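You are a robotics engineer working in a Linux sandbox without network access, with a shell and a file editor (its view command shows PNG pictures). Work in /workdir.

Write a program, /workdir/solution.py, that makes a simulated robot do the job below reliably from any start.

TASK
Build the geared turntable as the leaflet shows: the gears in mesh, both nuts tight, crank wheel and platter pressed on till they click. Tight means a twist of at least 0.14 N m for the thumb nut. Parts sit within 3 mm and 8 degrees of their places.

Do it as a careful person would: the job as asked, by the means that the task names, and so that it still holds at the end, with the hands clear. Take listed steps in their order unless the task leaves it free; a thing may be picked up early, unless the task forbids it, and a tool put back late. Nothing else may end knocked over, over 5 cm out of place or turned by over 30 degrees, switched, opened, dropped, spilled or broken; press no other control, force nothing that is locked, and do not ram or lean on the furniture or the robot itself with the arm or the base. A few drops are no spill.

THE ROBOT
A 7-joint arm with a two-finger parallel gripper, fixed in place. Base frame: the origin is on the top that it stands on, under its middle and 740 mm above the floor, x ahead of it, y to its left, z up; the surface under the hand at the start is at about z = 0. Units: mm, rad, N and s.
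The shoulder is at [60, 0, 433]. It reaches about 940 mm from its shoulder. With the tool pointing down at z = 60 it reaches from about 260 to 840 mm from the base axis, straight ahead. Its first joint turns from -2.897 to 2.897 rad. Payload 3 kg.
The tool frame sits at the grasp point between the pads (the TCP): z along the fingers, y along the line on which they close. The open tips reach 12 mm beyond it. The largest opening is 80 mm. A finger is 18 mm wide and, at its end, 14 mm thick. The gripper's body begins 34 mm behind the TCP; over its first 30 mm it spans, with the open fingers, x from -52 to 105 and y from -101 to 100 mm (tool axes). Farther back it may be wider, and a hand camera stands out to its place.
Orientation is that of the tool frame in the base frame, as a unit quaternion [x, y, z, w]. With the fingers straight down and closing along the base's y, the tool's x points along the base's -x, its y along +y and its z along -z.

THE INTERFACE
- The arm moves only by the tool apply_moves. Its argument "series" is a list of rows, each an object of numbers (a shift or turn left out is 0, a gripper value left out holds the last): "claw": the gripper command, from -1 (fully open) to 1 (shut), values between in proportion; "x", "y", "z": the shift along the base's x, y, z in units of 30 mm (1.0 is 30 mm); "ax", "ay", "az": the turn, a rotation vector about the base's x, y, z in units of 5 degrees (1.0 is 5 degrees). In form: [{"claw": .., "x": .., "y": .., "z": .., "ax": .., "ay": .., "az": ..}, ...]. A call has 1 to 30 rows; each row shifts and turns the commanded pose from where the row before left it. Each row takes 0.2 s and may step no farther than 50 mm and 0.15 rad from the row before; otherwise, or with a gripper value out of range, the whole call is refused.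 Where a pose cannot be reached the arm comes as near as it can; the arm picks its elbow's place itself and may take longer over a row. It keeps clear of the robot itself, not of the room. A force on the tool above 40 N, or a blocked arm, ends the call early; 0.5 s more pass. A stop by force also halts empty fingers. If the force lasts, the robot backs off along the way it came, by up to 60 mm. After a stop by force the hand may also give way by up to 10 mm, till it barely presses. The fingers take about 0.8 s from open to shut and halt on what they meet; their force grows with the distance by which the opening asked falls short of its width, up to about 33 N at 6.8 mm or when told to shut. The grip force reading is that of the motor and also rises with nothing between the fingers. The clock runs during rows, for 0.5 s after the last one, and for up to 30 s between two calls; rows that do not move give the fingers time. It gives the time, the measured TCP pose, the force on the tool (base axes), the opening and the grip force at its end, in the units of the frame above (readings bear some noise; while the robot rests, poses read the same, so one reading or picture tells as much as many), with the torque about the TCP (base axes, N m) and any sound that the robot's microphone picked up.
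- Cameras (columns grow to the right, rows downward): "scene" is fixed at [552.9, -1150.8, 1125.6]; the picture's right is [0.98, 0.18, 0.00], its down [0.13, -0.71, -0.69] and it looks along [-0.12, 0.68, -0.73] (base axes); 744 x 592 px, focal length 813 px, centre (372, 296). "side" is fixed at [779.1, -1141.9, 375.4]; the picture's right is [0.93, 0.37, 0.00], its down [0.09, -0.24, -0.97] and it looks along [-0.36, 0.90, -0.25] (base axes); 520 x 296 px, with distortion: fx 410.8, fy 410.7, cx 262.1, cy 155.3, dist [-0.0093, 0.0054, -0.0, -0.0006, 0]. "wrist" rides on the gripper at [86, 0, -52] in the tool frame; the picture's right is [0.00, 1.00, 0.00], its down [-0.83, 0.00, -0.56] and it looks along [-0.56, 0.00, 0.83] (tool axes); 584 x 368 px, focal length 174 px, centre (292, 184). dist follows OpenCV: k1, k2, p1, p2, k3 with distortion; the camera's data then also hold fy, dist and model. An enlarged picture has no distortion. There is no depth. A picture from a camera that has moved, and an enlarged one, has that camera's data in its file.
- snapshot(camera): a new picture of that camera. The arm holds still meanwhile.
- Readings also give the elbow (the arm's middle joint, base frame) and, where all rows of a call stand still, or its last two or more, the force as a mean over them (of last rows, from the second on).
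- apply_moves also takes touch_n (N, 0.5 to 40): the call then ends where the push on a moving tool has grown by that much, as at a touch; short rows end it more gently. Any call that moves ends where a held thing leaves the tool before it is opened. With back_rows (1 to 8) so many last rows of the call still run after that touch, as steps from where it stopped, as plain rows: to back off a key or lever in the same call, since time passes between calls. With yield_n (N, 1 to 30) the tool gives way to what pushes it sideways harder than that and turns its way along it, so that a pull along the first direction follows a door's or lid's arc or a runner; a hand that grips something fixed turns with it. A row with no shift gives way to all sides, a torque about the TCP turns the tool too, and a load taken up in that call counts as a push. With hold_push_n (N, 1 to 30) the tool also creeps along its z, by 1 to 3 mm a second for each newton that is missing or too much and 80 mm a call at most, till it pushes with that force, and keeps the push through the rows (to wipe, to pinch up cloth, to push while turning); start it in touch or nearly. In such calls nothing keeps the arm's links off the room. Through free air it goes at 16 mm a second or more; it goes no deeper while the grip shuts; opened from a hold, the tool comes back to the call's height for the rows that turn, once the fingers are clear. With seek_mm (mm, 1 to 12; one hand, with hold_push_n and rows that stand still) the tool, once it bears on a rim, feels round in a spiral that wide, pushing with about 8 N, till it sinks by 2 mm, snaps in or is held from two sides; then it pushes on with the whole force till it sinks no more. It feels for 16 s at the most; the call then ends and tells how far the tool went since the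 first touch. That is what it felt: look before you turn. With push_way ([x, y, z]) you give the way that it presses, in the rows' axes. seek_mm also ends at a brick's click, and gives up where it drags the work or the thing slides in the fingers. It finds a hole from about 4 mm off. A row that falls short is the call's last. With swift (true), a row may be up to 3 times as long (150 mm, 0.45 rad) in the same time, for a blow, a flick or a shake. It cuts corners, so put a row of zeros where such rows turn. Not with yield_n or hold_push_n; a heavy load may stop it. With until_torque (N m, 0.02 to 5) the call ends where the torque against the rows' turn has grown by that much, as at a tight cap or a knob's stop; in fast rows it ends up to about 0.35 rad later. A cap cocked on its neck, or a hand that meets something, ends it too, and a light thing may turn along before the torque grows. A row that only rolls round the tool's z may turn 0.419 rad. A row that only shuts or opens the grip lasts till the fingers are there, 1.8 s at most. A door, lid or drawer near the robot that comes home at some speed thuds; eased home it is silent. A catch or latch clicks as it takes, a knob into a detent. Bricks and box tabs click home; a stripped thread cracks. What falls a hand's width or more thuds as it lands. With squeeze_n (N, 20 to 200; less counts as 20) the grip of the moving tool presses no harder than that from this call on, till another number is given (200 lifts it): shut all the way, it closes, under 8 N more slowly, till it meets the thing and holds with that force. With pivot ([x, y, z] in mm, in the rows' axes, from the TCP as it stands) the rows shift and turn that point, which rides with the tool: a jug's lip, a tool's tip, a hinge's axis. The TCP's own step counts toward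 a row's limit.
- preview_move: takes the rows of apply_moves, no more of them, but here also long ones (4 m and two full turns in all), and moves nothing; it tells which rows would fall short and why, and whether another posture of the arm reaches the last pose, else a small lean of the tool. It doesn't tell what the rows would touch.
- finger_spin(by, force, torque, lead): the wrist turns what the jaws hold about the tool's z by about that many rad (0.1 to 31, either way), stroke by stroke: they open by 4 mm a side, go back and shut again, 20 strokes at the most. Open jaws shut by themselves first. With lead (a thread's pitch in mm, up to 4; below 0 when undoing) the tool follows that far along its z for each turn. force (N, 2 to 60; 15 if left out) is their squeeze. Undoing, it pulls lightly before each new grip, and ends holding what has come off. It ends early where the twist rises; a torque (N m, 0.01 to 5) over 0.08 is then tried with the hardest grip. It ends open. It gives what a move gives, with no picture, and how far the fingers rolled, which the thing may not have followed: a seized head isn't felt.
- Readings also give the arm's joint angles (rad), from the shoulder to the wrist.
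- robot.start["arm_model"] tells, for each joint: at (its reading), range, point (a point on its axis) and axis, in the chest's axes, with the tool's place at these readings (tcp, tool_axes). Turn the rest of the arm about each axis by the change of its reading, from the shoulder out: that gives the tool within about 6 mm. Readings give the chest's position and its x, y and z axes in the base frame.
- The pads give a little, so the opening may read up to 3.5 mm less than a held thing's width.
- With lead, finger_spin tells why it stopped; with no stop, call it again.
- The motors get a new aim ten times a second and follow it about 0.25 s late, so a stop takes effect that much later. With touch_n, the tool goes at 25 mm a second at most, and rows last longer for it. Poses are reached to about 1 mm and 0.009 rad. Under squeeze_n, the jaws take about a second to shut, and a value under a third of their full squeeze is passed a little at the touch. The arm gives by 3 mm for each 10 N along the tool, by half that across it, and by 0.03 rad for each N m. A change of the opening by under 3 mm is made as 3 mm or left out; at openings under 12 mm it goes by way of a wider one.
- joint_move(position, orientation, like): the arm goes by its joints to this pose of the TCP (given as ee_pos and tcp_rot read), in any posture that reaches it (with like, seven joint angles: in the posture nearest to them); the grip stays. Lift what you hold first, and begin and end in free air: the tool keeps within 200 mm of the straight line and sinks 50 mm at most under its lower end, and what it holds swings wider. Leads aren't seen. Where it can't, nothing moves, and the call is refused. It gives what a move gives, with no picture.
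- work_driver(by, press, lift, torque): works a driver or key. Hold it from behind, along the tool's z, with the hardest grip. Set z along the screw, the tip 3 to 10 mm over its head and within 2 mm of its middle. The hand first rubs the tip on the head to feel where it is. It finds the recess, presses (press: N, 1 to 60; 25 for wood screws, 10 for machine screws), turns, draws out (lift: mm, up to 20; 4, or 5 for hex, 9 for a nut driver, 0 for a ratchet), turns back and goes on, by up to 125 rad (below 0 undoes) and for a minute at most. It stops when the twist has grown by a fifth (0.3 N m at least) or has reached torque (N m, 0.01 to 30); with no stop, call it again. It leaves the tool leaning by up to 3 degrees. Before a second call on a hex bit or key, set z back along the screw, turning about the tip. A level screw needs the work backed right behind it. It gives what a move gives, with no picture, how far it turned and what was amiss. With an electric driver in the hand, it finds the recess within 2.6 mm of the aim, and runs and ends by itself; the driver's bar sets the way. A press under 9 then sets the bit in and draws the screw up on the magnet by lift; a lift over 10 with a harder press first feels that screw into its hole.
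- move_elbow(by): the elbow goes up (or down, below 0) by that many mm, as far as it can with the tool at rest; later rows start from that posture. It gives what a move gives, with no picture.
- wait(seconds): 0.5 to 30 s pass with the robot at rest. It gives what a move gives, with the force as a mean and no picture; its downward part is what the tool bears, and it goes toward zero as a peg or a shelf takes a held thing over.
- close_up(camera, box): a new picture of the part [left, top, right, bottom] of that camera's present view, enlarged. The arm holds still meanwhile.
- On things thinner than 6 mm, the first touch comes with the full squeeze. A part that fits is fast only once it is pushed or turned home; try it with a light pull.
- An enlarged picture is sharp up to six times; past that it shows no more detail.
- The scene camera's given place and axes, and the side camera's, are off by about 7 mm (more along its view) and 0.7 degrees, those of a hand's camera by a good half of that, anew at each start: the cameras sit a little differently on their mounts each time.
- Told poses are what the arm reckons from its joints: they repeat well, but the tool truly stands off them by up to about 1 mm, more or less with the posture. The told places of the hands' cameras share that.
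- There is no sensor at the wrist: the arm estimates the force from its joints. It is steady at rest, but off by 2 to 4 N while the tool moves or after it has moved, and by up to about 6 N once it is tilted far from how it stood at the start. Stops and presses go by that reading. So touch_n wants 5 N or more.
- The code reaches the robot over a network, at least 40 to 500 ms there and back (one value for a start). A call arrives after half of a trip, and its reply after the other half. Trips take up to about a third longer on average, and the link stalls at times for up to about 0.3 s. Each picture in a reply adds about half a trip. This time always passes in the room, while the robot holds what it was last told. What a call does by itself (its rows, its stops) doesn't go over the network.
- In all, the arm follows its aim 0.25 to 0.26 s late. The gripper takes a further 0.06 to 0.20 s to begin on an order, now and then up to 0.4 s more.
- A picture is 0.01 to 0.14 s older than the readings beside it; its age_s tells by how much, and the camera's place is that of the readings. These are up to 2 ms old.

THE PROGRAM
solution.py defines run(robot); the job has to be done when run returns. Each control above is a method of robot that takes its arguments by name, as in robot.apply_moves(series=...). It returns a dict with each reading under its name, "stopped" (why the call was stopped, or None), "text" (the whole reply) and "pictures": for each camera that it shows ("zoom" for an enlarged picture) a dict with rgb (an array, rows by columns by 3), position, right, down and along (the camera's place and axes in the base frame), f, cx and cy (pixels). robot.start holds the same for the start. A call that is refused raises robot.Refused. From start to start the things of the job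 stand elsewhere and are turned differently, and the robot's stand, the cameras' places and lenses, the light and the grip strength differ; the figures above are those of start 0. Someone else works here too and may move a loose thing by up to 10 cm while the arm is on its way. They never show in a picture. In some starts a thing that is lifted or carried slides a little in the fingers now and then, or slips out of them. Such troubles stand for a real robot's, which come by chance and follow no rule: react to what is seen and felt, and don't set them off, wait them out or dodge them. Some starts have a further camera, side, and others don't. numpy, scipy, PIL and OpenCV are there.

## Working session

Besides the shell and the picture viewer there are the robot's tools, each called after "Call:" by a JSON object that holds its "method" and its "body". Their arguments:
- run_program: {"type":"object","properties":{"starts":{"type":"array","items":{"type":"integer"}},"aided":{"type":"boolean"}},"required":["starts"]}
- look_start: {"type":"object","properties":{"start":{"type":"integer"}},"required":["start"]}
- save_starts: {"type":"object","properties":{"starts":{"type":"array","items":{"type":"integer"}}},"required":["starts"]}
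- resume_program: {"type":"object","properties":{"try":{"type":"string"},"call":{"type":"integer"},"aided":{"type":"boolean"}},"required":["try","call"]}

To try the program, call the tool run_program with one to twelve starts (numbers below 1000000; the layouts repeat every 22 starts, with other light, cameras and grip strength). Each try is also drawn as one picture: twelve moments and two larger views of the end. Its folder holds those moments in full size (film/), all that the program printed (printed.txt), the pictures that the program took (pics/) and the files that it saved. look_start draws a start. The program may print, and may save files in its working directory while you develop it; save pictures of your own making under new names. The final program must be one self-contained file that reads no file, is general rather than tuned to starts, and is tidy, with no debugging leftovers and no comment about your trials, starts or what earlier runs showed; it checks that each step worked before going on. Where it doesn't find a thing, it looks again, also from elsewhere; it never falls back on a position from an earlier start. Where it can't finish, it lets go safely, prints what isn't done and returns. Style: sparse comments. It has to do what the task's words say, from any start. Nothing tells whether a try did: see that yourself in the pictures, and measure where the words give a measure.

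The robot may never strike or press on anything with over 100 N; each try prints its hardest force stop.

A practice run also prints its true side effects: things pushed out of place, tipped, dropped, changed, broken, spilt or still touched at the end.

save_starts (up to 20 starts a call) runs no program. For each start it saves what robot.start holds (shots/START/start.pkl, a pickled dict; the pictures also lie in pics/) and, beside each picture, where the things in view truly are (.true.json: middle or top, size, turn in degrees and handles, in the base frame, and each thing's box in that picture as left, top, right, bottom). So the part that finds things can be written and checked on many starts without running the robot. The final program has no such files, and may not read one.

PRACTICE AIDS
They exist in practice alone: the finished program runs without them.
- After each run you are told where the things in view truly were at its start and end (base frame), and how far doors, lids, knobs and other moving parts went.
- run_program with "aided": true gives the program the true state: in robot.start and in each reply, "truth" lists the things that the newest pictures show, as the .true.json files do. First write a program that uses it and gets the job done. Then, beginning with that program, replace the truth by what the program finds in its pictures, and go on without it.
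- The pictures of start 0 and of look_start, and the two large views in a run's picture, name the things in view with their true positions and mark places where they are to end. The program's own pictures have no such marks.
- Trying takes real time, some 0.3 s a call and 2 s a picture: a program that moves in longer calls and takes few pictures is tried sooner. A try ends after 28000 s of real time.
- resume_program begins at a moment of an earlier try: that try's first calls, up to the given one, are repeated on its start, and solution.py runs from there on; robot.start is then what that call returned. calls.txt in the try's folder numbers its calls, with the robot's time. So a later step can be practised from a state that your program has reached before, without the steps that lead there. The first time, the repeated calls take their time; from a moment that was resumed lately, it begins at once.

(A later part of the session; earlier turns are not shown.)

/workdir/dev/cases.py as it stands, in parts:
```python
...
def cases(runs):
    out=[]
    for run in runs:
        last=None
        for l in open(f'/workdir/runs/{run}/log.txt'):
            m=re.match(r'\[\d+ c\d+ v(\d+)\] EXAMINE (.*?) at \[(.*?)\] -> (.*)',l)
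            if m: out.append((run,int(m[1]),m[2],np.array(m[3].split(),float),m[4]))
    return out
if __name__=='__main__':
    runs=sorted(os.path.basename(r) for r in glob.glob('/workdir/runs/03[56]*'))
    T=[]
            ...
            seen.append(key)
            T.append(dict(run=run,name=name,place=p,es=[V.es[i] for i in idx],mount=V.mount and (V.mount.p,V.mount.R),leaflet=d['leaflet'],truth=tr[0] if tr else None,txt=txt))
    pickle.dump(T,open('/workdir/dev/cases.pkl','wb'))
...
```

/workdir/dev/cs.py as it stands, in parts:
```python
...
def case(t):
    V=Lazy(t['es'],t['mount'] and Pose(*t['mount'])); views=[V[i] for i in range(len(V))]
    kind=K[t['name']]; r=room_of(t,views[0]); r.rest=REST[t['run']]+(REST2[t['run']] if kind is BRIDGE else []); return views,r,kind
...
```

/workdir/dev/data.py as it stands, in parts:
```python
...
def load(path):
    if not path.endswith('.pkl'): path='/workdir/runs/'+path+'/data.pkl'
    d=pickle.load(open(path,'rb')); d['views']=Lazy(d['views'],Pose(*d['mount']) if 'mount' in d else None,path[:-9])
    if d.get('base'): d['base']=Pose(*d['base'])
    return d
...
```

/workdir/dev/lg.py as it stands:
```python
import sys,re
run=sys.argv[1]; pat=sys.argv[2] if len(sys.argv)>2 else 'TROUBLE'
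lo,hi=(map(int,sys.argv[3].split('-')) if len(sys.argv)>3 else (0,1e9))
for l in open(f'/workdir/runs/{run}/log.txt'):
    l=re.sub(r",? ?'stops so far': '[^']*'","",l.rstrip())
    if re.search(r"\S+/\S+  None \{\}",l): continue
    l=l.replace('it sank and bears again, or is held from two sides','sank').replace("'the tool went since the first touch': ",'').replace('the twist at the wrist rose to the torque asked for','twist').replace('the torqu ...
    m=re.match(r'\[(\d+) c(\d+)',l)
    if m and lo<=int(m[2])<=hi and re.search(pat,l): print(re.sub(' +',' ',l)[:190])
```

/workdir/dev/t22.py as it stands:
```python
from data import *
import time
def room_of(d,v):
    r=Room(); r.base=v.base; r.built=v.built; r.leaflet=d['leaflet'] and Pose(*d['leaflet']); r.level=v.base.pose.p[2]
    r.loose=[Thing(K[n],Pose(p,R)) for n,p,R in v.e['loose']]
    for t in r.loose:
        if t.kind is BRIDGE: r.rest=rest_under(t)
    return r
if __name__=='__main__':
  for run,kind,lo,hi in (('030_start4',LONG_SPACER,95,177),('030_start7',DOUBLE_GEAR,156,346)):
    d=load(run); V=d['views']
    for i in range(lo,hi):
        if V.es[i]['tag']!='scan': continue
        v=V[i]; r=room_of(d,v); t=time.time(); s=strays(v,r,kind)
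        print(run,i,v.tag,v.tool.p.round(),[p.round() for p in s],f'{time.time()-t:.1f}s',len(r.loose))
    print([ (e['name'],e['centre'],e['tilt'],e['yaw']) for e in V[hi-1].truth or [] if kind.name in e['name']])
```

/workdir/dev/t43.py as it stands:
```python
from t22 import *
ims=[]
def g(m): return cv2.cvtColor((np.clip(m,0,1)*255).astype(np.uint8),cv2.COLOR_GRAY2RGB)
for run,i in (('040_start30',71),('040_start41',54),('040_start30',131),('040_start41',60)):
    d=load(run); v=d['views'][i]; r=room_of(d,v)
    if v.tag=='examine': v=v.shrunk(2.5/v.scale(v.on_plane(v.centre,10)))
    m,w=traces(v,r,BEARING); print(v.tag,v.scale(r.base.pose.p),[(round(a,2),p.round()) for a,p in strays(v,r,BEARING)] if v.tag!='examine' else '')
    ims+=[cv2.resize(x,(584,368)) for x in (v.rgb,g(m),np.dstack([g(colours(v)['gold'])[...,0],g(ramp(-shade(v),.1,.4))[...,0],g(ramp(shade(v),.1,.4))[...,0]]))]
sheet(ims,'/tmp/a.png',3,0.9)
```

View /tmp/a.png

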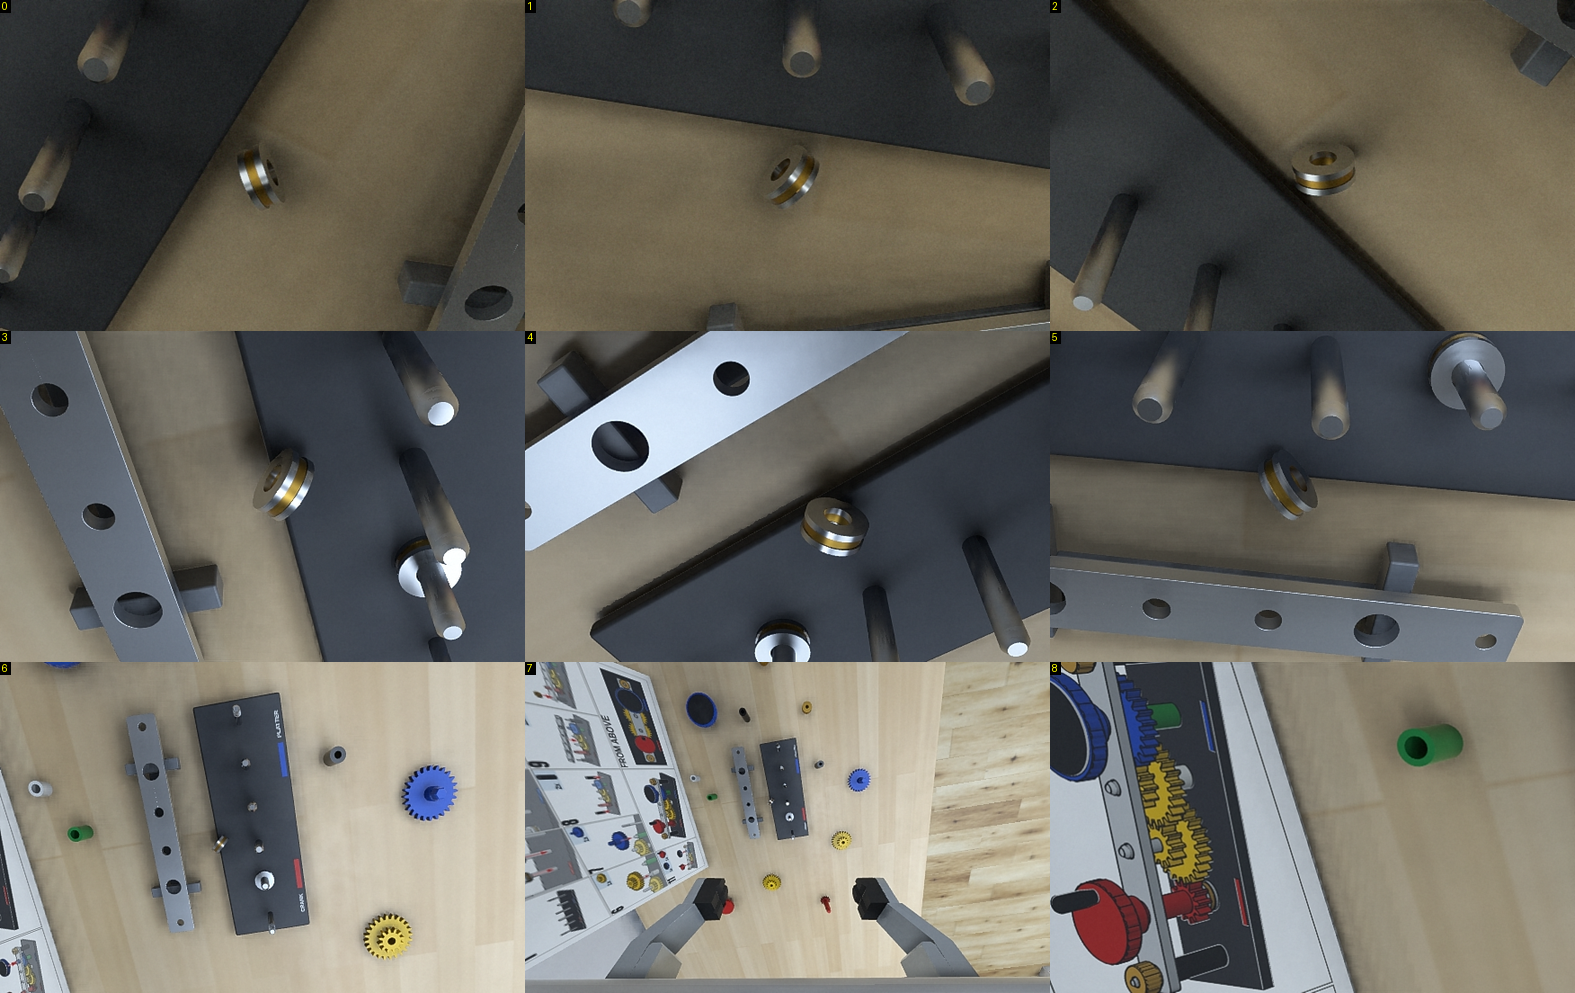

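```bash
cd /workdir/dev; sed -i "s/    if v.tag=='examine': v=v.shrunk(2.5\/v.scale(v.on_plane(v.centre,10)))/    if v.tag=='examine': v=v.shrunk(2.5\/v.scale(v.on_plane(v.centre,10))); v.tag='examine'/" t43.py; python3 t43.py >/dev/null && echo ok
```

```text
ok
```

View /tmp/a.png

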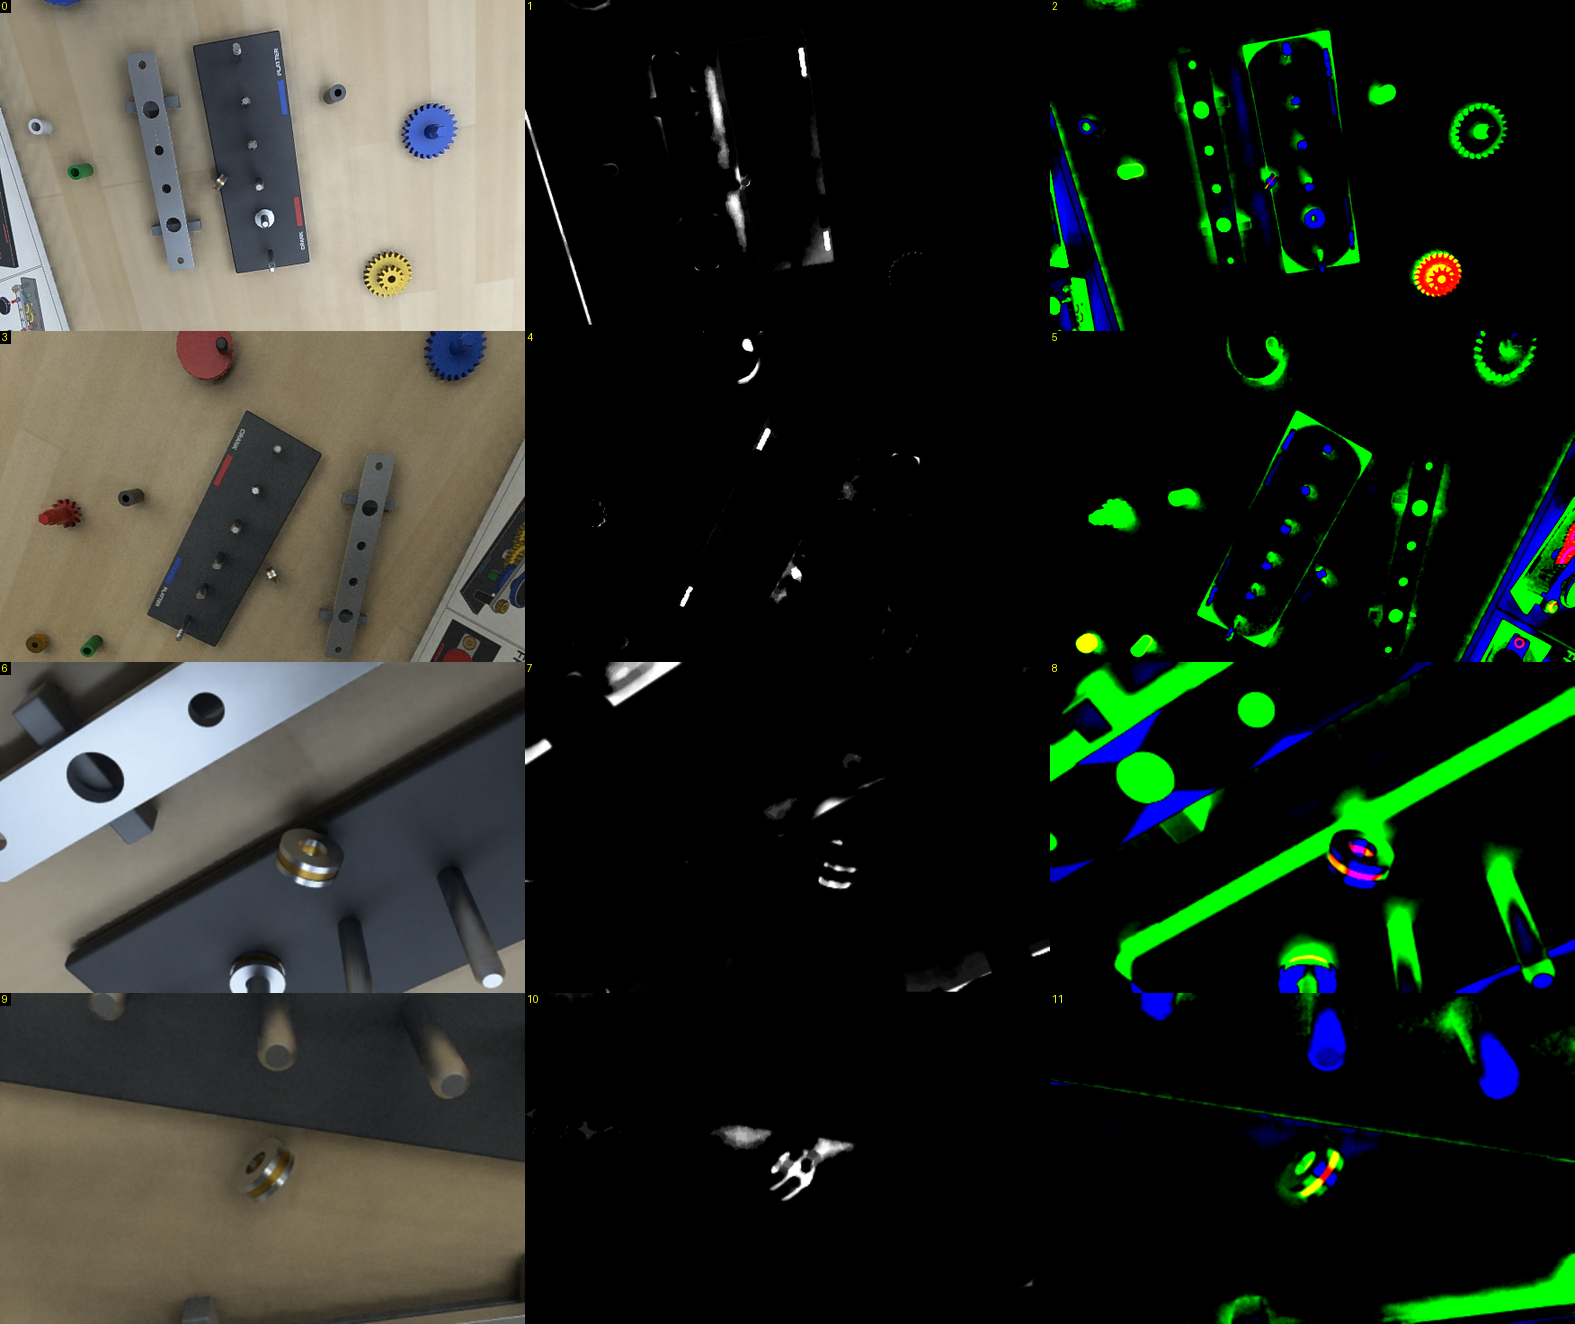

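```bash
cd /workdir/dev; cp cases.pkl /tmp/cases_old.pkl; sed -i "s#glob.glob('/workdir/runs/03\[56\]\*'))#glob.glob('/workdir/runs/03[567]*')+glob.glob('/workdir/runs/040*'))#; s#leaflet=d\['leaflet'\],truth#table=V.table,leaflet=d['leaflet'],truth#" cases.py; sed -i "s#V=Lazy(t\['es'\],t\['mount'\] and Pose(\*t\['mount'\]));#V=Lazy(t['es'],t['mount'] and Pose(*t['mount'])); V.table=t['table'];#" cs.py; python3 cases.py | head -1; python3 - <<'E'
import pickle,re,collections
T=pickle.load(open('/workdir/dev/cases.pkl','rb'))
for n in ('thrust bearing','short spacer','pillar'):
    print(n,[(k,t['truth']['tilt'],'None' not in t['txt']) for k,t in enumerate(T) if t['name']==n and t['truth']],'neg',[k for k,t in enumerate(T) if t['name']==n and not t['truth']])
print([(k,t['run'],t['name'],t['truth']['centre'],t['truth']['tilt'],t['place']) for k,t in enumerate(T) if t['truth'] and 'None' in t['txt'] and t['run']>'037'])
print(collections.Counter((t['name'],t['truth'] is None) for t in T if t['run']>'037'))
E
```

```text
213 125
thrust bearing [(130, 0, True), (155, 90, False), (161, 90, False), (165, 90, False), (170, 90, False)] neg [156, 157, 158, 159, 160, 162, 163, 164, 166, 169, 171, 172, 173, 174, 175, 176]
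short spacer [(5, 90, True), (71, 90, True), (76, 90, True), (78, 90, True), (85, 90, True), (102, 90, True), (103, 90, True)] neg [72, 73, 74, 75, 77, 79, 80, 81, 82, 83, 84, 86, 87, 88, 89, 90, 91, 92, 100, 101]
pillar [(0, 90, True), (6, 0, True), (7, 90, True), (9, 70, True), (38, 90, True), (39, 90, True), (40, 90, True), (41, 90, True), (43, 90, True), (63, 0, True), (107, 90, True), (108, 90, True), (109, 90, True), (110, 90, True), (111, 90, True), (114, 0, False), (116, 90, True), (117, 90, True), (126, 90, True), (134, 0, True), (153, 90, True), (178, 68, True), (179, 90, True), (180, 90, True), (193, 90, True), (202, 90, True), (203, 90, True), (204, 90, True), (209, 0, True)] neg [1, 2, 3, 10, 11, 27, 28, 64, 65, 66, 67, 68, 69, 105, 106, 112, 113, 115, 118, 119, 123, 124, 125, 131, 132, 133, 151, 152, 187, 188, 189, 190, 191, 206, 207, 208]
[(114, '037_start22', 'pillar', [415.0, -160.0, 27.0], 0, array([ 435., -156.,   10.])), (127, '037_start24', 'bridge', [620.0, 184.0, 3.0], 0, array([615., 177.,  10.])), (155, '040_start30', 'thrust bearing', [515.0, 279.0, 18.0], 90, array([545., 287.,  10.])), (161, '040_start30', 'thrust bearing', [515.0, 279.0, 18.0], 90, array([529., 278.,  10.])), (165, '040_start30', 'thrust bearing', [515.0, 279.0, 18.0], 90, array([509., 255.,  10.])), (170, '040_start41', 'thrust bearing', [562.0, 285.0, 9.0], 90, array([561., 283.,  10.]))]
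Counter({('pillar', True): 23, ('pillar', False): 19, ('thrust bearing', True): 16, ('platter', False): 14, ('bridge', False): 9, ('long spacer', False): 6, ('drive gear', False): 5, ('thrust bearing', False): 5, ('double gear', False): 4, ('crank wheel', False): 3, ('short spacer', True): 2, ('short spacer', False): 2, ('thumb nut', False): 2, ('bridge', True): 1, ('platter gear', False): 1, ('thumb nut', True): 1})
```

```bash
cd /workdir; python3 dev/lg.py 040_start45 'DROPPED|EXAM|PUSH|grasp|ASIDE|TRUE|LINEUP|TROUBLE|force' | cut -c1-175 | sed -n '5,62p'
```

```text
[178 c158 v59] ASIDE [ 602. -360. -1.]
[182 c164 v61] LINEUP thrust bearing [ 602.5 -360.2 -0.7] t[0. 0.] y-63.7 m0.78 lean0 plainTrue Terr[ 0.5 1.8 -1.2] y164 t0
[248 c223 v73] LINEUP short spacer [ 444.1 -275.8 -0.6] t[0. 0.] y0.0 m0.87 lean0 plainTrue Terr[ 0.1 1.2 -0.6] y-171 t0
[295 c263 v84] LINEUP long spacer [546.9 7.4 -0.7] t[0. 0.] y0.0 m0.86 lean0 plainTrue Terr[-0.1 1.4 -1.2] y116 t0
[313 c276 v87] DROPPED long spacer carry at [ 559. -205. 99.] base[41. 20.]
[313 c276 v87] TROUBLE injected @apply_moves<call<follow<line<move<travel<thread_on<build
[323 c291 v94] TRUE [([538.0, -117.0, 7.0], 90)] count0 []
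[338 c302 v99] EXAMINE long spacer at [ 537. -116. 10.] -> [ 537.5 -115.1 5.6] ax[-1. 0.09 -0.01] m0.69 Terr[-0.5 1.9 -1.4] y-96 t90
[338 c303 v99] grasp [ 558. -141. 13.] z[ 0. 0. -1.] open0
[373 c312 v99] PUSHED [-17. 17. 0.] to [520. -98. 6.]
[376 c323 v108] TRUE [([523.0, -106.0, 7.0], 90)] count0 []
[393 c334 v113] EXAMINE long spacer at [ 522. -104. 10.] -> [ 522.5 -104.5 5.8] ax[1. 0.04 0.01] m0.68 Terr[-0.5 1.5 -1.2] y-88 t90
[393 c335 v113] grasp [ 546. -127. 13.] z[ 0. 0. -1.] open0
[424 c344 v113] PUSHED [-17. 17. 0.] to [505. -88. 6.]
[427 c354 v121] TRUE [([507.0, -96.0, 7.0], 90)] count0 []
[443 c365 v126] EXAMINE long spacer at [507. -94. 10.] -> [506.7 -94.3 6.4] ax[-0.97 -0.23 -0. ] m0.66 Terr[-0.3 1.7 -0.6] y-78 t90
[443 c366 v126] grasp [481. -76. 13.] z[ 0. 0. -1.] open0
[474 c379 v126] PUSHED [ 17. -17. 0.] to [ 524. -111. 6.]
[478 c387 v132] TRUE [([521.0, -104.0, 7.0], 90)] count0 []
[492 c398 v137] EXAMINE long spacer at [ 520. -102. 10.] -> [ 521.2 -103.1 6.1] ax[0.87 0.49 0.01] m0.66 Terr[ 0.2 0.9 -0.9] y-60 t90
[492 c399 v137] grasp [ 513. -108. 16.] z[-0.61 -0.34 -0.72] open28
[516 c406 v137] TROUBLE the fingers met something @close_in<rescue<recover<build
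[527 c421 v144] TRUE [([521.0, -104.0, 7.0], 90)] count0 []
[543 c432 v149] EXAMINE long spacer at [ 522. -102. 10.] -> [ 520.9 -102.9 6. ] ax[0.87 0.5 0. ] m0.60 Terr[-0.1 1.1 -1. ] y-60 t90
[543 c433 v149] grasp [ 513. -107. 18.] z[-0.58 -0.41 -0.71] open21
[566 c440 v149] TROUBLE the fingers met something @close_in<rescue<recover<build
[577 c455 v156] TRUE [([520.0, -105.0, 7.0], 90)] count0 []
[617 c504 v189] EXAMINE long spacer at [ 508. -114. 10.] -> [ 519.8 -103.8 6. ] ax[-0.86 -0.51 -0.01] m0.62 Terr[-0.2 1.2 -1. ] y-60 t90
[617 c505 v189] grasp [ 512. -109. 16.] z[-0.6 -0.36 -0.72] open28
[639 c511 v189] TROUBLE the fingers met something @close_in<rescue<find<line_up<pick<fetch<build
[650 c527 v197] TRUE [([518.0, -107.0, 7.0], 90)] count0 []
[695 c582 v236] EXAMINE long spacer at [ 506. -114. 10.] -> [ 517.8 -106.2 5.8] ax[0.87 0.49 0.01] m0.61 Terr[-0.2 0.8 -1.2] y-60 t90
[695 c583 v236] grasp [494. -90. 13.] z[ 0. 0. -1.] open0
[729 c596 v236] PUSHED [ 17. -17. 0.] to [ 535. -123. 5.]
[732 c606 v244] TRUE [([528.0, -119.0, 7.0], 90)] count0 []
[748 c617 v249] EXAMINE long spacer at [ 527. -118. 10.] -> [ 527.4 -117.6 6.2] ax[0.68 0.73 0.02] m0.66 Terr[-0.6 1.4 -0.8] y-44 t90
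[748 c618 v249] grasp [ 525. -120. 15.] z[ 0.25 0.27 -0.93] open28
[775 c628 v249] grasp [ 390. -239. 20.] z[-0.37 0.67 -0.64] open28
[793 c639 v249] ASIDE [ 388. -236. 2.]
[797 c649 v256] TRUE [([389.0, -237.0, 13.0], 180)] count1 [0.79]
[804 c658 v260] LINEUP long spacer [ 389.1 -236. -0.7] t[0. 0.] y0.0 m0.87 lean0 plainTrue Terr[ 0.1 1. -1.2] y-174 t180
[857 c707 v273] LINEUP drive gear [319.5 -95.4 -0.6] t[0. 0.] y29.9 m0.76 lean0 plainTrue Terr[-0.5 0.6 -1.1] y-90 t0
[871 c718 v276] DROPPED drive gear carry at [ 422. -133. 108.] base[-107. -22.]
[871 c718 v276] TROUBLE injected @apply_moves<call<follow<line<move<travel<thread_on<build
[881 c730 v280] TRUE [([555.0, -231.0, 22.0], 180), ([365.0, -113.0, 24.0], 0)] count1 [0.78]
[890 c741 v284] LINEUP drive gear [ 365. -112.1 -0.6] t[0. 0.] y29.9 m0.71 lean0 plainTrue Terr[-0. 0.9 -1.1] y-90 t0
[937 c784 v295] LINEUP double gear [ 490.5 -334.8 -0.8] t[0. 0.] y14.9 m0.80 lean0 plainTrue Terr[ 0.5 1.2 -1.3] y-15 t0
[978 c821 v306] LINEUP double gear [504.8 45.8 -0.7] t[0. 0.] y4.5 m0.80 lean0 plainTrue Terr[-0.2 0.8 -1.2] y34 t0
[1025 c856 v316] LINEUP platter gear [240.7 108.7 -0.8] t[0. 0.] y57.9 m0.80 lean0 plainTrue Terr[-1.3 -0.3 -1.3] y-62 t0
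[1033 c861 v316] TROUBLE the fingers met something @close_in<pick<fetch<build
[1048 c874 v319] TRUE [([555.0, -231.0, 22.0], 180), ([239.0, 107.0, 15.0], 0)] count1 [0.8]
[1064 c884 v322] LINEUP platter gear [238.6 107.9 -0.8] t[0. 0.] y58.0 m0.78 lean0 plainTrue Terr[-0.4 0.9 -1.3] y-62 t0
[1074 c890 v322] close_in/pick row 10: the force on the tool passed its limit at 45 N (the readings are from after the stop) p[251.2 116.9 41.6] F[ 1. -0. -0.] w27.0
[1074 c890 v322] TROUBLE the fingers met something @close_in<pick<fetch<build
[1090 c904 v325] TRUE [([555.0, -231.0, 22.0], 180), ([240.0, 107.0, 15.0], 0)] count1 [0.78]
[1096 c908 v326] grasp [240. 109. 23.] z[-0.22 -0.13 -0.97] open27
[1105 c914 v328] LINEUP platter gear [239.2 107.5 -0.8] t[0. 0.] y57.9 m0.85 lean15 plainFalse Terr[-0.8 0.5 -1.3] y-62 t0
[1119 c925 v331] grasp [ 434. -307. 22.] z[-0.2 0.17 -0.96] open27
```

```bash
cd /workdir && ls && wc -l src/*.py && python3 dev/lg.py 040_start45 'TROUBLE|LINEUP|grasp|preview|not done|Not done' 925-1729 | cut -c1-220 | head -80
```

```text
dev
pics
runs
shots
solution.py
src
start0
  254 src/a_core.py
  206 src/b_view.py
  212 src/c_parts.py
  204 src/d_site.py
  149 src/e_plan.py
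  302 src/ef_fallen.py
  391 src/f_bench.py
  324 src/g_build.py
   14 src/h_run.py
 2056 total
[1119 c925 v331] grasp [ 434. -307. 22.] z[-0.2 0.17 -0.96] open27
[1138 c940 v333] LINEUP platter gear [ 432.8 -305.6 -0.7] t[0. 0.] y-12.7 m0.83 lean0 plainTrue Terr[ 0.8 1.4 -1.2] y-133 t0
[1188 c987 v346] LINEUP pillar [ 653.9 -107.8 -0.7] t[0. 0.] y0.0 m0.90 lean0 plainTrue Terr[-0.1 1.2 -1.2] y-90 t0
[1230 c1017 v354] preview would fall short: row 5, 12, 14, 16, 19 (row 5: joint 1, 2 at its end (1 is at the shoulder); short by 25.0 mm and 0.017 rad; another posture of the arm reaches the
[1230 c1018 v354] preview would fall short: row 5, 12, 14, 16, 19 (row 5: joint 1, 2 at its end (1 is at the shoulder); short by 25.0 mm and 0.0 rad; another posture of the arm reaches the l
[1230 c1019 v354] preview would fall short: row 5, 12, 14, 16, 19 (row 5: joint 1, 2 at its end (1 is at the shoulder); short by 21.0 mm and 0.017 rad; another posture of the arm reaches the
[1230 c1020 v354] preview would fall short: row 5, 12, 14, 16, 19 (row 5: joint 1, 2 at its end (1 is at the shoulder); short by 25.0 mm and 0.035 rad; another posture of the arm reaches the
[1230 c1021 v354] preview would fall short: row 5, 12, 14, 16, 19 (row 5: joint 1, 2 at its end (1 is at the shoulder); short by 25.0 mm and 0.017 rad; another posture of the arm reaches the
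[1230 c1022 v354] preview would fall short: row 5, 12, 14, 16, 19 (row 5: joint 1, 2 at its end (1 is at the shoulder); short by 21.0 mm and 0.035 rad; another posture of the arm reaches the
[1230 c1023 v354] preview would fall short: row 5, 12, 14, 16, 19 (row 5: joint 1, 2 at its end (1 is at the shoulder); short by 21.0 mm and 0.0 rad; another posture of the arm reaches the l
[1230 c1024 v354] preview would fall short: row 5, 12, 14, 16, 19 (row 5: joint 1, 2 at its end (1 is at the shoulder); short by 24.0 mm and 0.052 rad; another posture of the arm reaches the
[1230 c1025 v354] preview would fall short: row 5, 12, 14, 16, 19 (row 5: joint 1, 2 at its end (1 is at the shoulder); short by 25.0 mm and 0.035 rad; another posture of the arm reaches the
[1230 c1026 v354] preview would fall short: row 5, 12, 14, 16, 19 (row 5: joint 1, 2 at its end (1 is at the shoulder); short by 21.0 mm and 0.035 rad; another posture of the arm reaches the
[1230 c1027 v354] preview would fall short: row 5, 12, 14, 16, 19 (row 5: joint 1, 2 at its end (1 is at the shoulder); short by 24.0 mm and 0.052 rad; another posture of the arm reaches the
[1230 c1028 v354] preview would fall short: row 5, 12, 14, 16, 19 (row 5: joint 1, 2 at its end (1 is at the shoulder); short by 21.0 mm and 0.017 rad; another posture of the arm reaches the
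[1230 c1029 v354] preview would fall short: row 5, 12, 14, 16, 19 (row 5: joint 1, 2 at its end (1 is at the shoulder); short by 25.0 mm and 0.052 rad; another posture of the arm reaches the
[1230 c1030 v354] preview would fall short: row 5, 12, 14, 16, 19 (row 5: joint 1, 2 at its end (1 is at the shoulder); short by 21.0 mm and 0.052 rad; another posture of the arm reaches the
[1230 c1031 v354] preview would fall short: row 5, 12, 14, 16, 19 (row 5: joint 1, 2 at its end (1 is at the shoulder); short by 24.0 mm and 0.07 rad; another posture of the arm reaches the 
[1230 c1032 v354] preview would fall short: row 5, 12, 14, 16, 19 (row 5: joint 1, 2 at its end (1 is at the shoulder); short by 25.0 mm and 0.07 rad; another posture of the arm reaches the 
[1230 c1033 v354] preview would fall short: row 5, 12, 14, 16, 19 (row 5: joint 1, 2 at its end (1 is at the shoulder); short by 21.0 mm and 0.07 rad; another posture of the arm reaches the 
[1230 c1034 v354] preview would fall short: row 5, 12, 14, 16, 19 (row 5: joint 1, 2 at its end (1 is at the shoulder); short by 21.0 mm and 0.035 rad; another posture of the arm reaches the
[1230 c1035 v354] preview would fall short: row 5, 6, 7, 8, 9, 10, 11, 12, 13, 14, 15, 16, 17, 18, 19, 20 (row 5: joint 1, 2 at its end (1 is at the shoulder); short by 24.0 mm and 0.105 rad
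[1230 c1036 v354] preview would fall short: row 5, 12, 14, 16, 19 (row 5: joint 1, 2 at its end (1 is at the shoulder); short by 25.0 mm and 0.07 rad; another posture of the arm reaches the 
[1230 c1037 v354] preview would fall short: row 5, 6, 7, 8, 9, 10, 11, 12, 13, 14, 15, 16, 17, 18, 19, 20 (row 5: joint 1, 2 at its end (1 is at the shoulder); short by 24.0 mm and 0.105 rad
[1230 c1038 v354] preview would fall short: row 5, 6, 7, 8, 9, 10, 11, 12, 13, 14, 15, 16, 17, 18, 19, 20 (row 5: joint 1, 2 at its end (1 is at the shoulder); short by 25.0 mm and 0.105 rad
[1230 c1039 v354] preview would fall short: row 5, 6, 7, 8, 9, 10, 11, 12, 13, 14, 15, 16, 17, 18, 19, 20 (row 5: joint 1, 2 at its end (1 is at the shoulder); short by 21.0 mm and 0.087 rad
[1230 c1040 v354] preview would fall short: row 5, 12, 14, 16, 19 (row 5: joint 1, 2 at its end (1 is at the shoulder); short by 22.0 mm and 0.035 rad; another posture of the arm reaches the
[1230 c1041 v354] preview would fall short: row 5, 6, 7, 8, 9, 10, 11, 12, 13, 14, 15, 16, 17, 18, 19, 20 (row 5: joint 1, 2 at its end (1 is at the shoulder); short by 24.0 mm and 0.122 rad
[1230 c1042 v354] preview would fall short: row 5, 6, 7, 8, 9, 10, 11, 12, 13, 14, 15, 16, 17, 18, 19, 20 (row 5: joint 1, 2 at its end (1 is at the shoulder); short by 25.0 mm and 0.105 rad
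[1230 c1043 v354] preview would fall short: row 5, 6, 7, 8, 9, 10, 11, 12, 13, 14, 15, 16, 17, 18, 19, 20 (row 5: joint 1, 2 at its end (1 is at the shoulder); short by 22.0 mm and 0.087 rad
[1230 c1044 v354] preview would fall short: row 5, 6, 7, 8, 9, 10, 11, 12, 13, 14, 15, 16, 17, 18, 19, 20 (row 5: joint 1, 2 at its end (1 is at the shoulder); short by 24.0 mm and 0.14 rad;
[1230 c1045 v354] preview would fall short: row 5, 6, 7, 8, 9, 10, 11, 12, 13, 14, 15, 16, 17, 18, 19, 20 (row 5: joint 1, 2 at its end (1 is at the shoulder); short by 25.0 mm and 0.122 rad
[1230 c1046 v354] preview would fall short: row 5, 6, 7, 8, 9, 10, 11, 12, 13, 14, 15, 16, 17, 18, 19, 20 (row 5: joint 1, 2 at its end (1 is at the shoulder); short by 24.0 mm and 0.157 rad
[1230 c1047 v354] preview would fall short: row 5, 12, 14, 16, 19 (row 5: joint 1, 2 at its end (1 is at the shoulder); short by 22.0 mm and 0.052 rad; another posture of the arm reaches the
[1230 c1048 v354] preview would fall short: row 5, 6, 7, 8, 9, 10, 11, 12, 13, 14, 15, 16, 17, 18, 19, 20 (row 5: joint 1, 2 at its end (1 is at the shoulder); short by 25.0 mm and 0.14 rad;
[1230 c1049 v354] preview would fall short: row 5, 6, 7, 8, 9, 10, 11, 12, 13, 14, 15, 16, 17, 18, 19, 20 (row 5: joint 1, 2 at its end (1 is at the shoulder); short by 22.0 mm and 0.105 rad
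[1230 c1050 v354] preview would fall short: row 5, 6, 7, 8, 9, 10, 11, 12, 13, 14, 15, 16, 17, 18, 19, 20 (row 5: joint 1, 2 at its end (1 is at the shoulder); short by 24.0 mm and 0.157 rad
[1230 c1051 v354] preview would fall short: row 5, 6, 7, 8, 9, 10, 11, 12, 13, 14, 15, 16, 17, 18, 19, 20 (row 5: joint 1, 2 at its end (1 is at the shoulder); short by 25.0 mm and 0.157 rad
[1230 c1052 v354] preview would fall short: row 5, 6, 7, 8, 9, 10, 11, 12, 13, 14, 15, 16, 17, 18, 19, 20 (row 5: joint 1, 2 at its end (1 is at the shoulder); short by 24.0 mm and 0.175 rad
[1230 c1053 v354] preview would fall short: row 5, 12, 14, 16, 19 (row 5: joint 1, 2 at its end (1 is at the shoulder); short by 22.0 mm and 0.07 rad; another posture of the arm reaches the 
[1230 c1054 v354] preview would fall short: row 5, 6, 7, 8, 9, 10, 11, 12, 13, 14, 15, 16, 17, 18, 19, 20 (row 5: joint 1, 2 at its end (1 is at the shoulder); short by 22.0 mm and 0.122 rad
[1230 c1055 v354] preview would fall short: row 5, 6, 7, 8, 9, 10, 11, 12, 13, 14, 15, 16, 17, 18, 19, 20 (row 5: joint 1, 2 at its end (1 is at the shoulder); short by 24.0 mm and 0.192 rad
[1230 c1056 v354] preview would fall short: row 5, 6, 7, 8, 9, 10, 11, 12, 13, 14, 15, 16, 17, 18, 19, 20 (row 5: joint 1, 2 at its end (1 is at the shoulder); short by 24.0 mm and 0.209 rad
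[1230 c1056 v354] TROUBLE the pillar can't be reached @first_in_reach<line_up<pick<fetch<build
[1246 c1070 v361] preview would fall short: row 5, 12, 14, 16, 19 (row 5: joint 1, 2 at its end (1 is at the shoulder); short by 25.0 mm and 0.017 rad; another posture of the arm reaches the
[1246 c1071 v361] preview would fall short: row 5, 12, 14, 16, 19 (row 5: joint 1, 2 at its end (1 is at the shoulder); short by 25.0 mm and 0.0 rad; another posture of the arm reaches the l
[1246 c1072 v361] preview would fall short: row 5, 12, 14, 16, 19 (row 5: joint 1, 2 at its end (1 is at the shoulder); short by 22.0 mm and 0.017 rad; another posture of the arm reaches the
[1246 c1073 v361] preview would fall short: row 5, 12, 14, 16, 19 (row 5: joint 1, 2 at its end (1 is at the shoulder); short by 25.0 mm and 0.035 rad; another posture of the arm reaches the
[1246 c1074 v361] preview would fall short: row 5, 12, 14, 16, 19 (row 5: joint 1, 2 at its end (1 is at the shoulder); short by 25.0 mm and 0.017 rad; another posture of the arm reaches the
[1246 c1075 v361] preview would fall short: row 5, 12, 14, 16, 19 (row 5: joint 1, 2 at its end (1 is at the shoulder); short by 22.0 mm and 0.035 rad; another posture of the arm reaches the
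[1246 c1076 v361] preview would fall short: row 5, 12, 14, 16, 19 (row 5: joint 1, 2 at its end (1 is at the shoulder); short by 22.0 mm and 0.0 rad; another posture of the arm reaches the l
[1246 c1077 v361] preview would fall short: row 5, 12, 14, 16, 19 (row 5: joint 1, 2 at its end (1 is at the shoulder); short by 25.0 mm and 0.052 rad; another posture of the arm reaches the
[1246 c1078 v361] preview would fall short: row 5, 12, 14, 16, 19 (row 5: joint 1, 2 at its end (1 is at the shoulder); short by 25.0 mm and 0.035 rad; another posture of the arm reaches the
[1246 c1079 v361] preview would fall short: row 5, 12, 14, 16, 19 (row 5: joint 1, 2 at its end (1 is at the shoulder); short by 22.0 mm and 0.035 rad; another posture of the arm reaches the
[1246 c1080 v361] preview would fall short: row 5, 12, 14, 16, 19 (row 5: joint 1, 2 at its end (1 is at the shoulder); short by 25.0 mm and 0.07 rad; another posture of the arm reaches the 
[1246 c1081 v361] preview would fall short: row 5, 12, 14, 16, 19 (row 5: joint 1, 2 at its end (1 is at the shoulder); short by 22.0 mm and 0.017 rad; another posture of the arm reaches the
[1246 c1082 v361] preview would fall short: row 5, 12, 14, 16, 19 (row 5: joint 1, 2 at its end (1 is at the shoulder); short by 25.0 mm and 0.052 rad; another posture of the arm reaches the
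[1246 c1083 v361] preview would fall short: row 5, 12, 14, 16, 19 (row 5: joint 1, 2 at its end (1 is at the shoulder); short by 22.0 mm and 0.052 rad; another posture of the arm reaches the
[1246 c1084 v361] preview would fall short: row 5, 12, 14, 16, 19 (row 5: joint 1, 2 at its end (1 is at the shoulder); short by 25.0 mm and 0.07 rad; another posture of the arm reaches the 
[1246 c1085 v361] preview would fall short: row 5, 12, 14, 16, 19 (row 5: joint 1, 2 at its end (1 is at the shoulder); short by 25.0 mm and 0.07 rad; another posture of the arm reaches the 
[1246 c1086 v361] preview would fall short: row 5, 12, 14, 16, 19 (row 5: joint 1, 2 at its end (1 is at the shoulder); short by 22.0 mm and 0.07 rad; another posture of the arm reaches the 
[1246 c1087 v361] preview would fall short: row 5, 12, 14, 16, 19 (row 5: joint 1, 2 at its end (1 is at the shoulder); short by 22.0 mm and 0.035 rad; another posture of the arm reaches the
[1246 c1088 v361] preview would fall short: row 5, 6, 7, 8, 9, 10, 11, 12, 13, 14, 15, 16, 17, 18, 19, 20 (row 5: joint 1, 2 at its end (1 is at the shoulder); short by 25.0 mm and 0.087 rad
[1246 c1089 v361] preview would fall short: row 5, 12, 14, 16, 19 (row 5: joint 1, 2 at its end (1 is at the shoulder); short by 25.0 mm and 0.07 rad; another posture of the arm reaches the 
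[1246 c1090 v361] preview would fall short: row 5, 6, 7, 8, 9, 10, 11, 12, 13, 14, 15, 16, 17, 18, 19, 20 (row 5: joint 1, 2 at its end (1 is at the shoulder); short by 25.0 mm and 0.105 rad
[1246 c1091 v361] preview would fall short: row 5, 6, 7, 8, 9, 10, 11, 12, 13, 14, 15, 16, 17, 18, 19, 20 (row 5: joint 1, 2 at its end (1 is at the shoulder); short by 25.0 mm and 0.087 rad
[1246 c1092 v361] preview would fall short: row 5, 6, 7, 8, 9, 10, 11, 12, 13, 14, 15, 16, 17, 18, 19, 20 (row 5: joint 1, 2 at its end (1 is at the shoulder); short by 22.0 mm and 0.087 rad
[1246 c1093 v361] preview would fall short: row 5, 12, 14, 16, 19 (row 5: joint 1, 2 at its end (1 is at the shoulder); short by 22.0 mm and 0.035 rad; another posture of the arm reaches the
[1246 c1094 v361] preview would fall short: row 5, 6, 7, 8, 9, 10, 11, 12, 13, 14, 15, 16, 17, 18, 19, 20 (row 5: joint 1, 2 at its end (1 is at the shoulder); short by 25.0 mm and 0.122 rad
[1246 c1095 v361] preview would fall short: row 5, 6, 7, 8, 9, 10, 11, 12, 13, 14, 15, 16, 17, 18, 19, 20 (row 5: joint 1, 2 at its end (1 is at the shoulder); short by 25.0 mm and 0.105 rad
[1246 c1096 v361] preview would fall short: row 5, 6, 7, 8, 9, 10, 11, 12, 13, 14, 15, 16, 17, 18, 19, 20 (row 5: joint 1, 2 at its end (1 is at the shoulder); short by 22.0 mm and 0.087 rad
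[1246 c1097 v361] preview would fall short: row 5, 6, 7, 8, 9, 10, 11, 12, 13, 14, 15, 16, 17, 18, 19, 20 (row 5: joint 1, 2 at its end (1 is at the shoulder); short by 25.0 mm and 0.14 rad;
[1246 c1098 v361] preview would fall short: row 5, 6, 7, 8, 9, 10, 11, 12, 13, 14, 15, 16, 17, 18, 19, 20 (row 5: joint 1, 2 at its end (1 is at the shoulder); short by 25.0 mm and 0.122 rad
[1246 c1099 v361] preview would fall short: row 5, 6, 7, 8, 9, 10, 11, 12, 13, 14, 15, 16, 17, 18, 19, 20 (row 5: joint 1, 2 at its end (1 is at the shoulder); short by 25.0 mm and 0.157 rad
[1246 c1100 v361] preview would fall short: row 5, 12, 14, 16, 19 (row 5: joint 1, 2 at its end (1 is at the shoulder); short by 22.0 mm and 0.052 rad; another posture of the arm reaches the
[1246 c1101 v361] preview would fall short: row 5, 6, 7, 8, 9, 10, 11, 12, 13, 14, 15, 16, 17, 18, 19, 20 (row 5: joint 1, 2 at its end (1 is at the shoulder); short by 26.0 mm and 0.14 rad;
[1246 c1102 v361] preview would fall short: row 5, 6, 7, 8, 9, 10, 11, 12, 13, 14, 15, 16, 17, 18, 19, 20 (row 5: joint 1, 2 at its end (1 is at the shoulder); short by 22.0 mm and 0.105 rad
[1246 c1103 v361] preview would fall short: row 5, 6, 7, 8, 9, 10, 11, 12, 13, 14, 15, 16, 17, 18, 19, 20 (row 5: joint 1, 2 at its end (1 is at the shoulder); short by 25.0 mm and 0.157 rad
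[1246 c1104 v361] preview would fall short: row 5, 6, 7, 8, 9, 10, 11, 12, 13, 14, 15, 16, 17, 18, 19, 20 (row 5: joint 1, 2 at its end (1 is at the shoulder); short by 26.0 mm and 0.157 rad
[1246 c1105 v361] preview would fall short: row 5, 6, 7, 8, 9, 10, 11, 12, 13, 14, 15, 16, 17, 18, 19, 20 (row 5: joint 1, 2 at its end (1 is at the shoulder); short by 25.0 mm and 0.192 radTraceback (most recent call last):
  File "/workdir/dev/lg.py", line 9, in <module>
    if m and lo<=int(m[2])<=hi and re.search(pat,l): print(re.sub(' +',' ',l)[:190])
                                                     ~~~~~^^^^^^^^^^^^^^^^^^^^^^^^^^
BrokenPipeError: [Errno 32] Broken pipe
```

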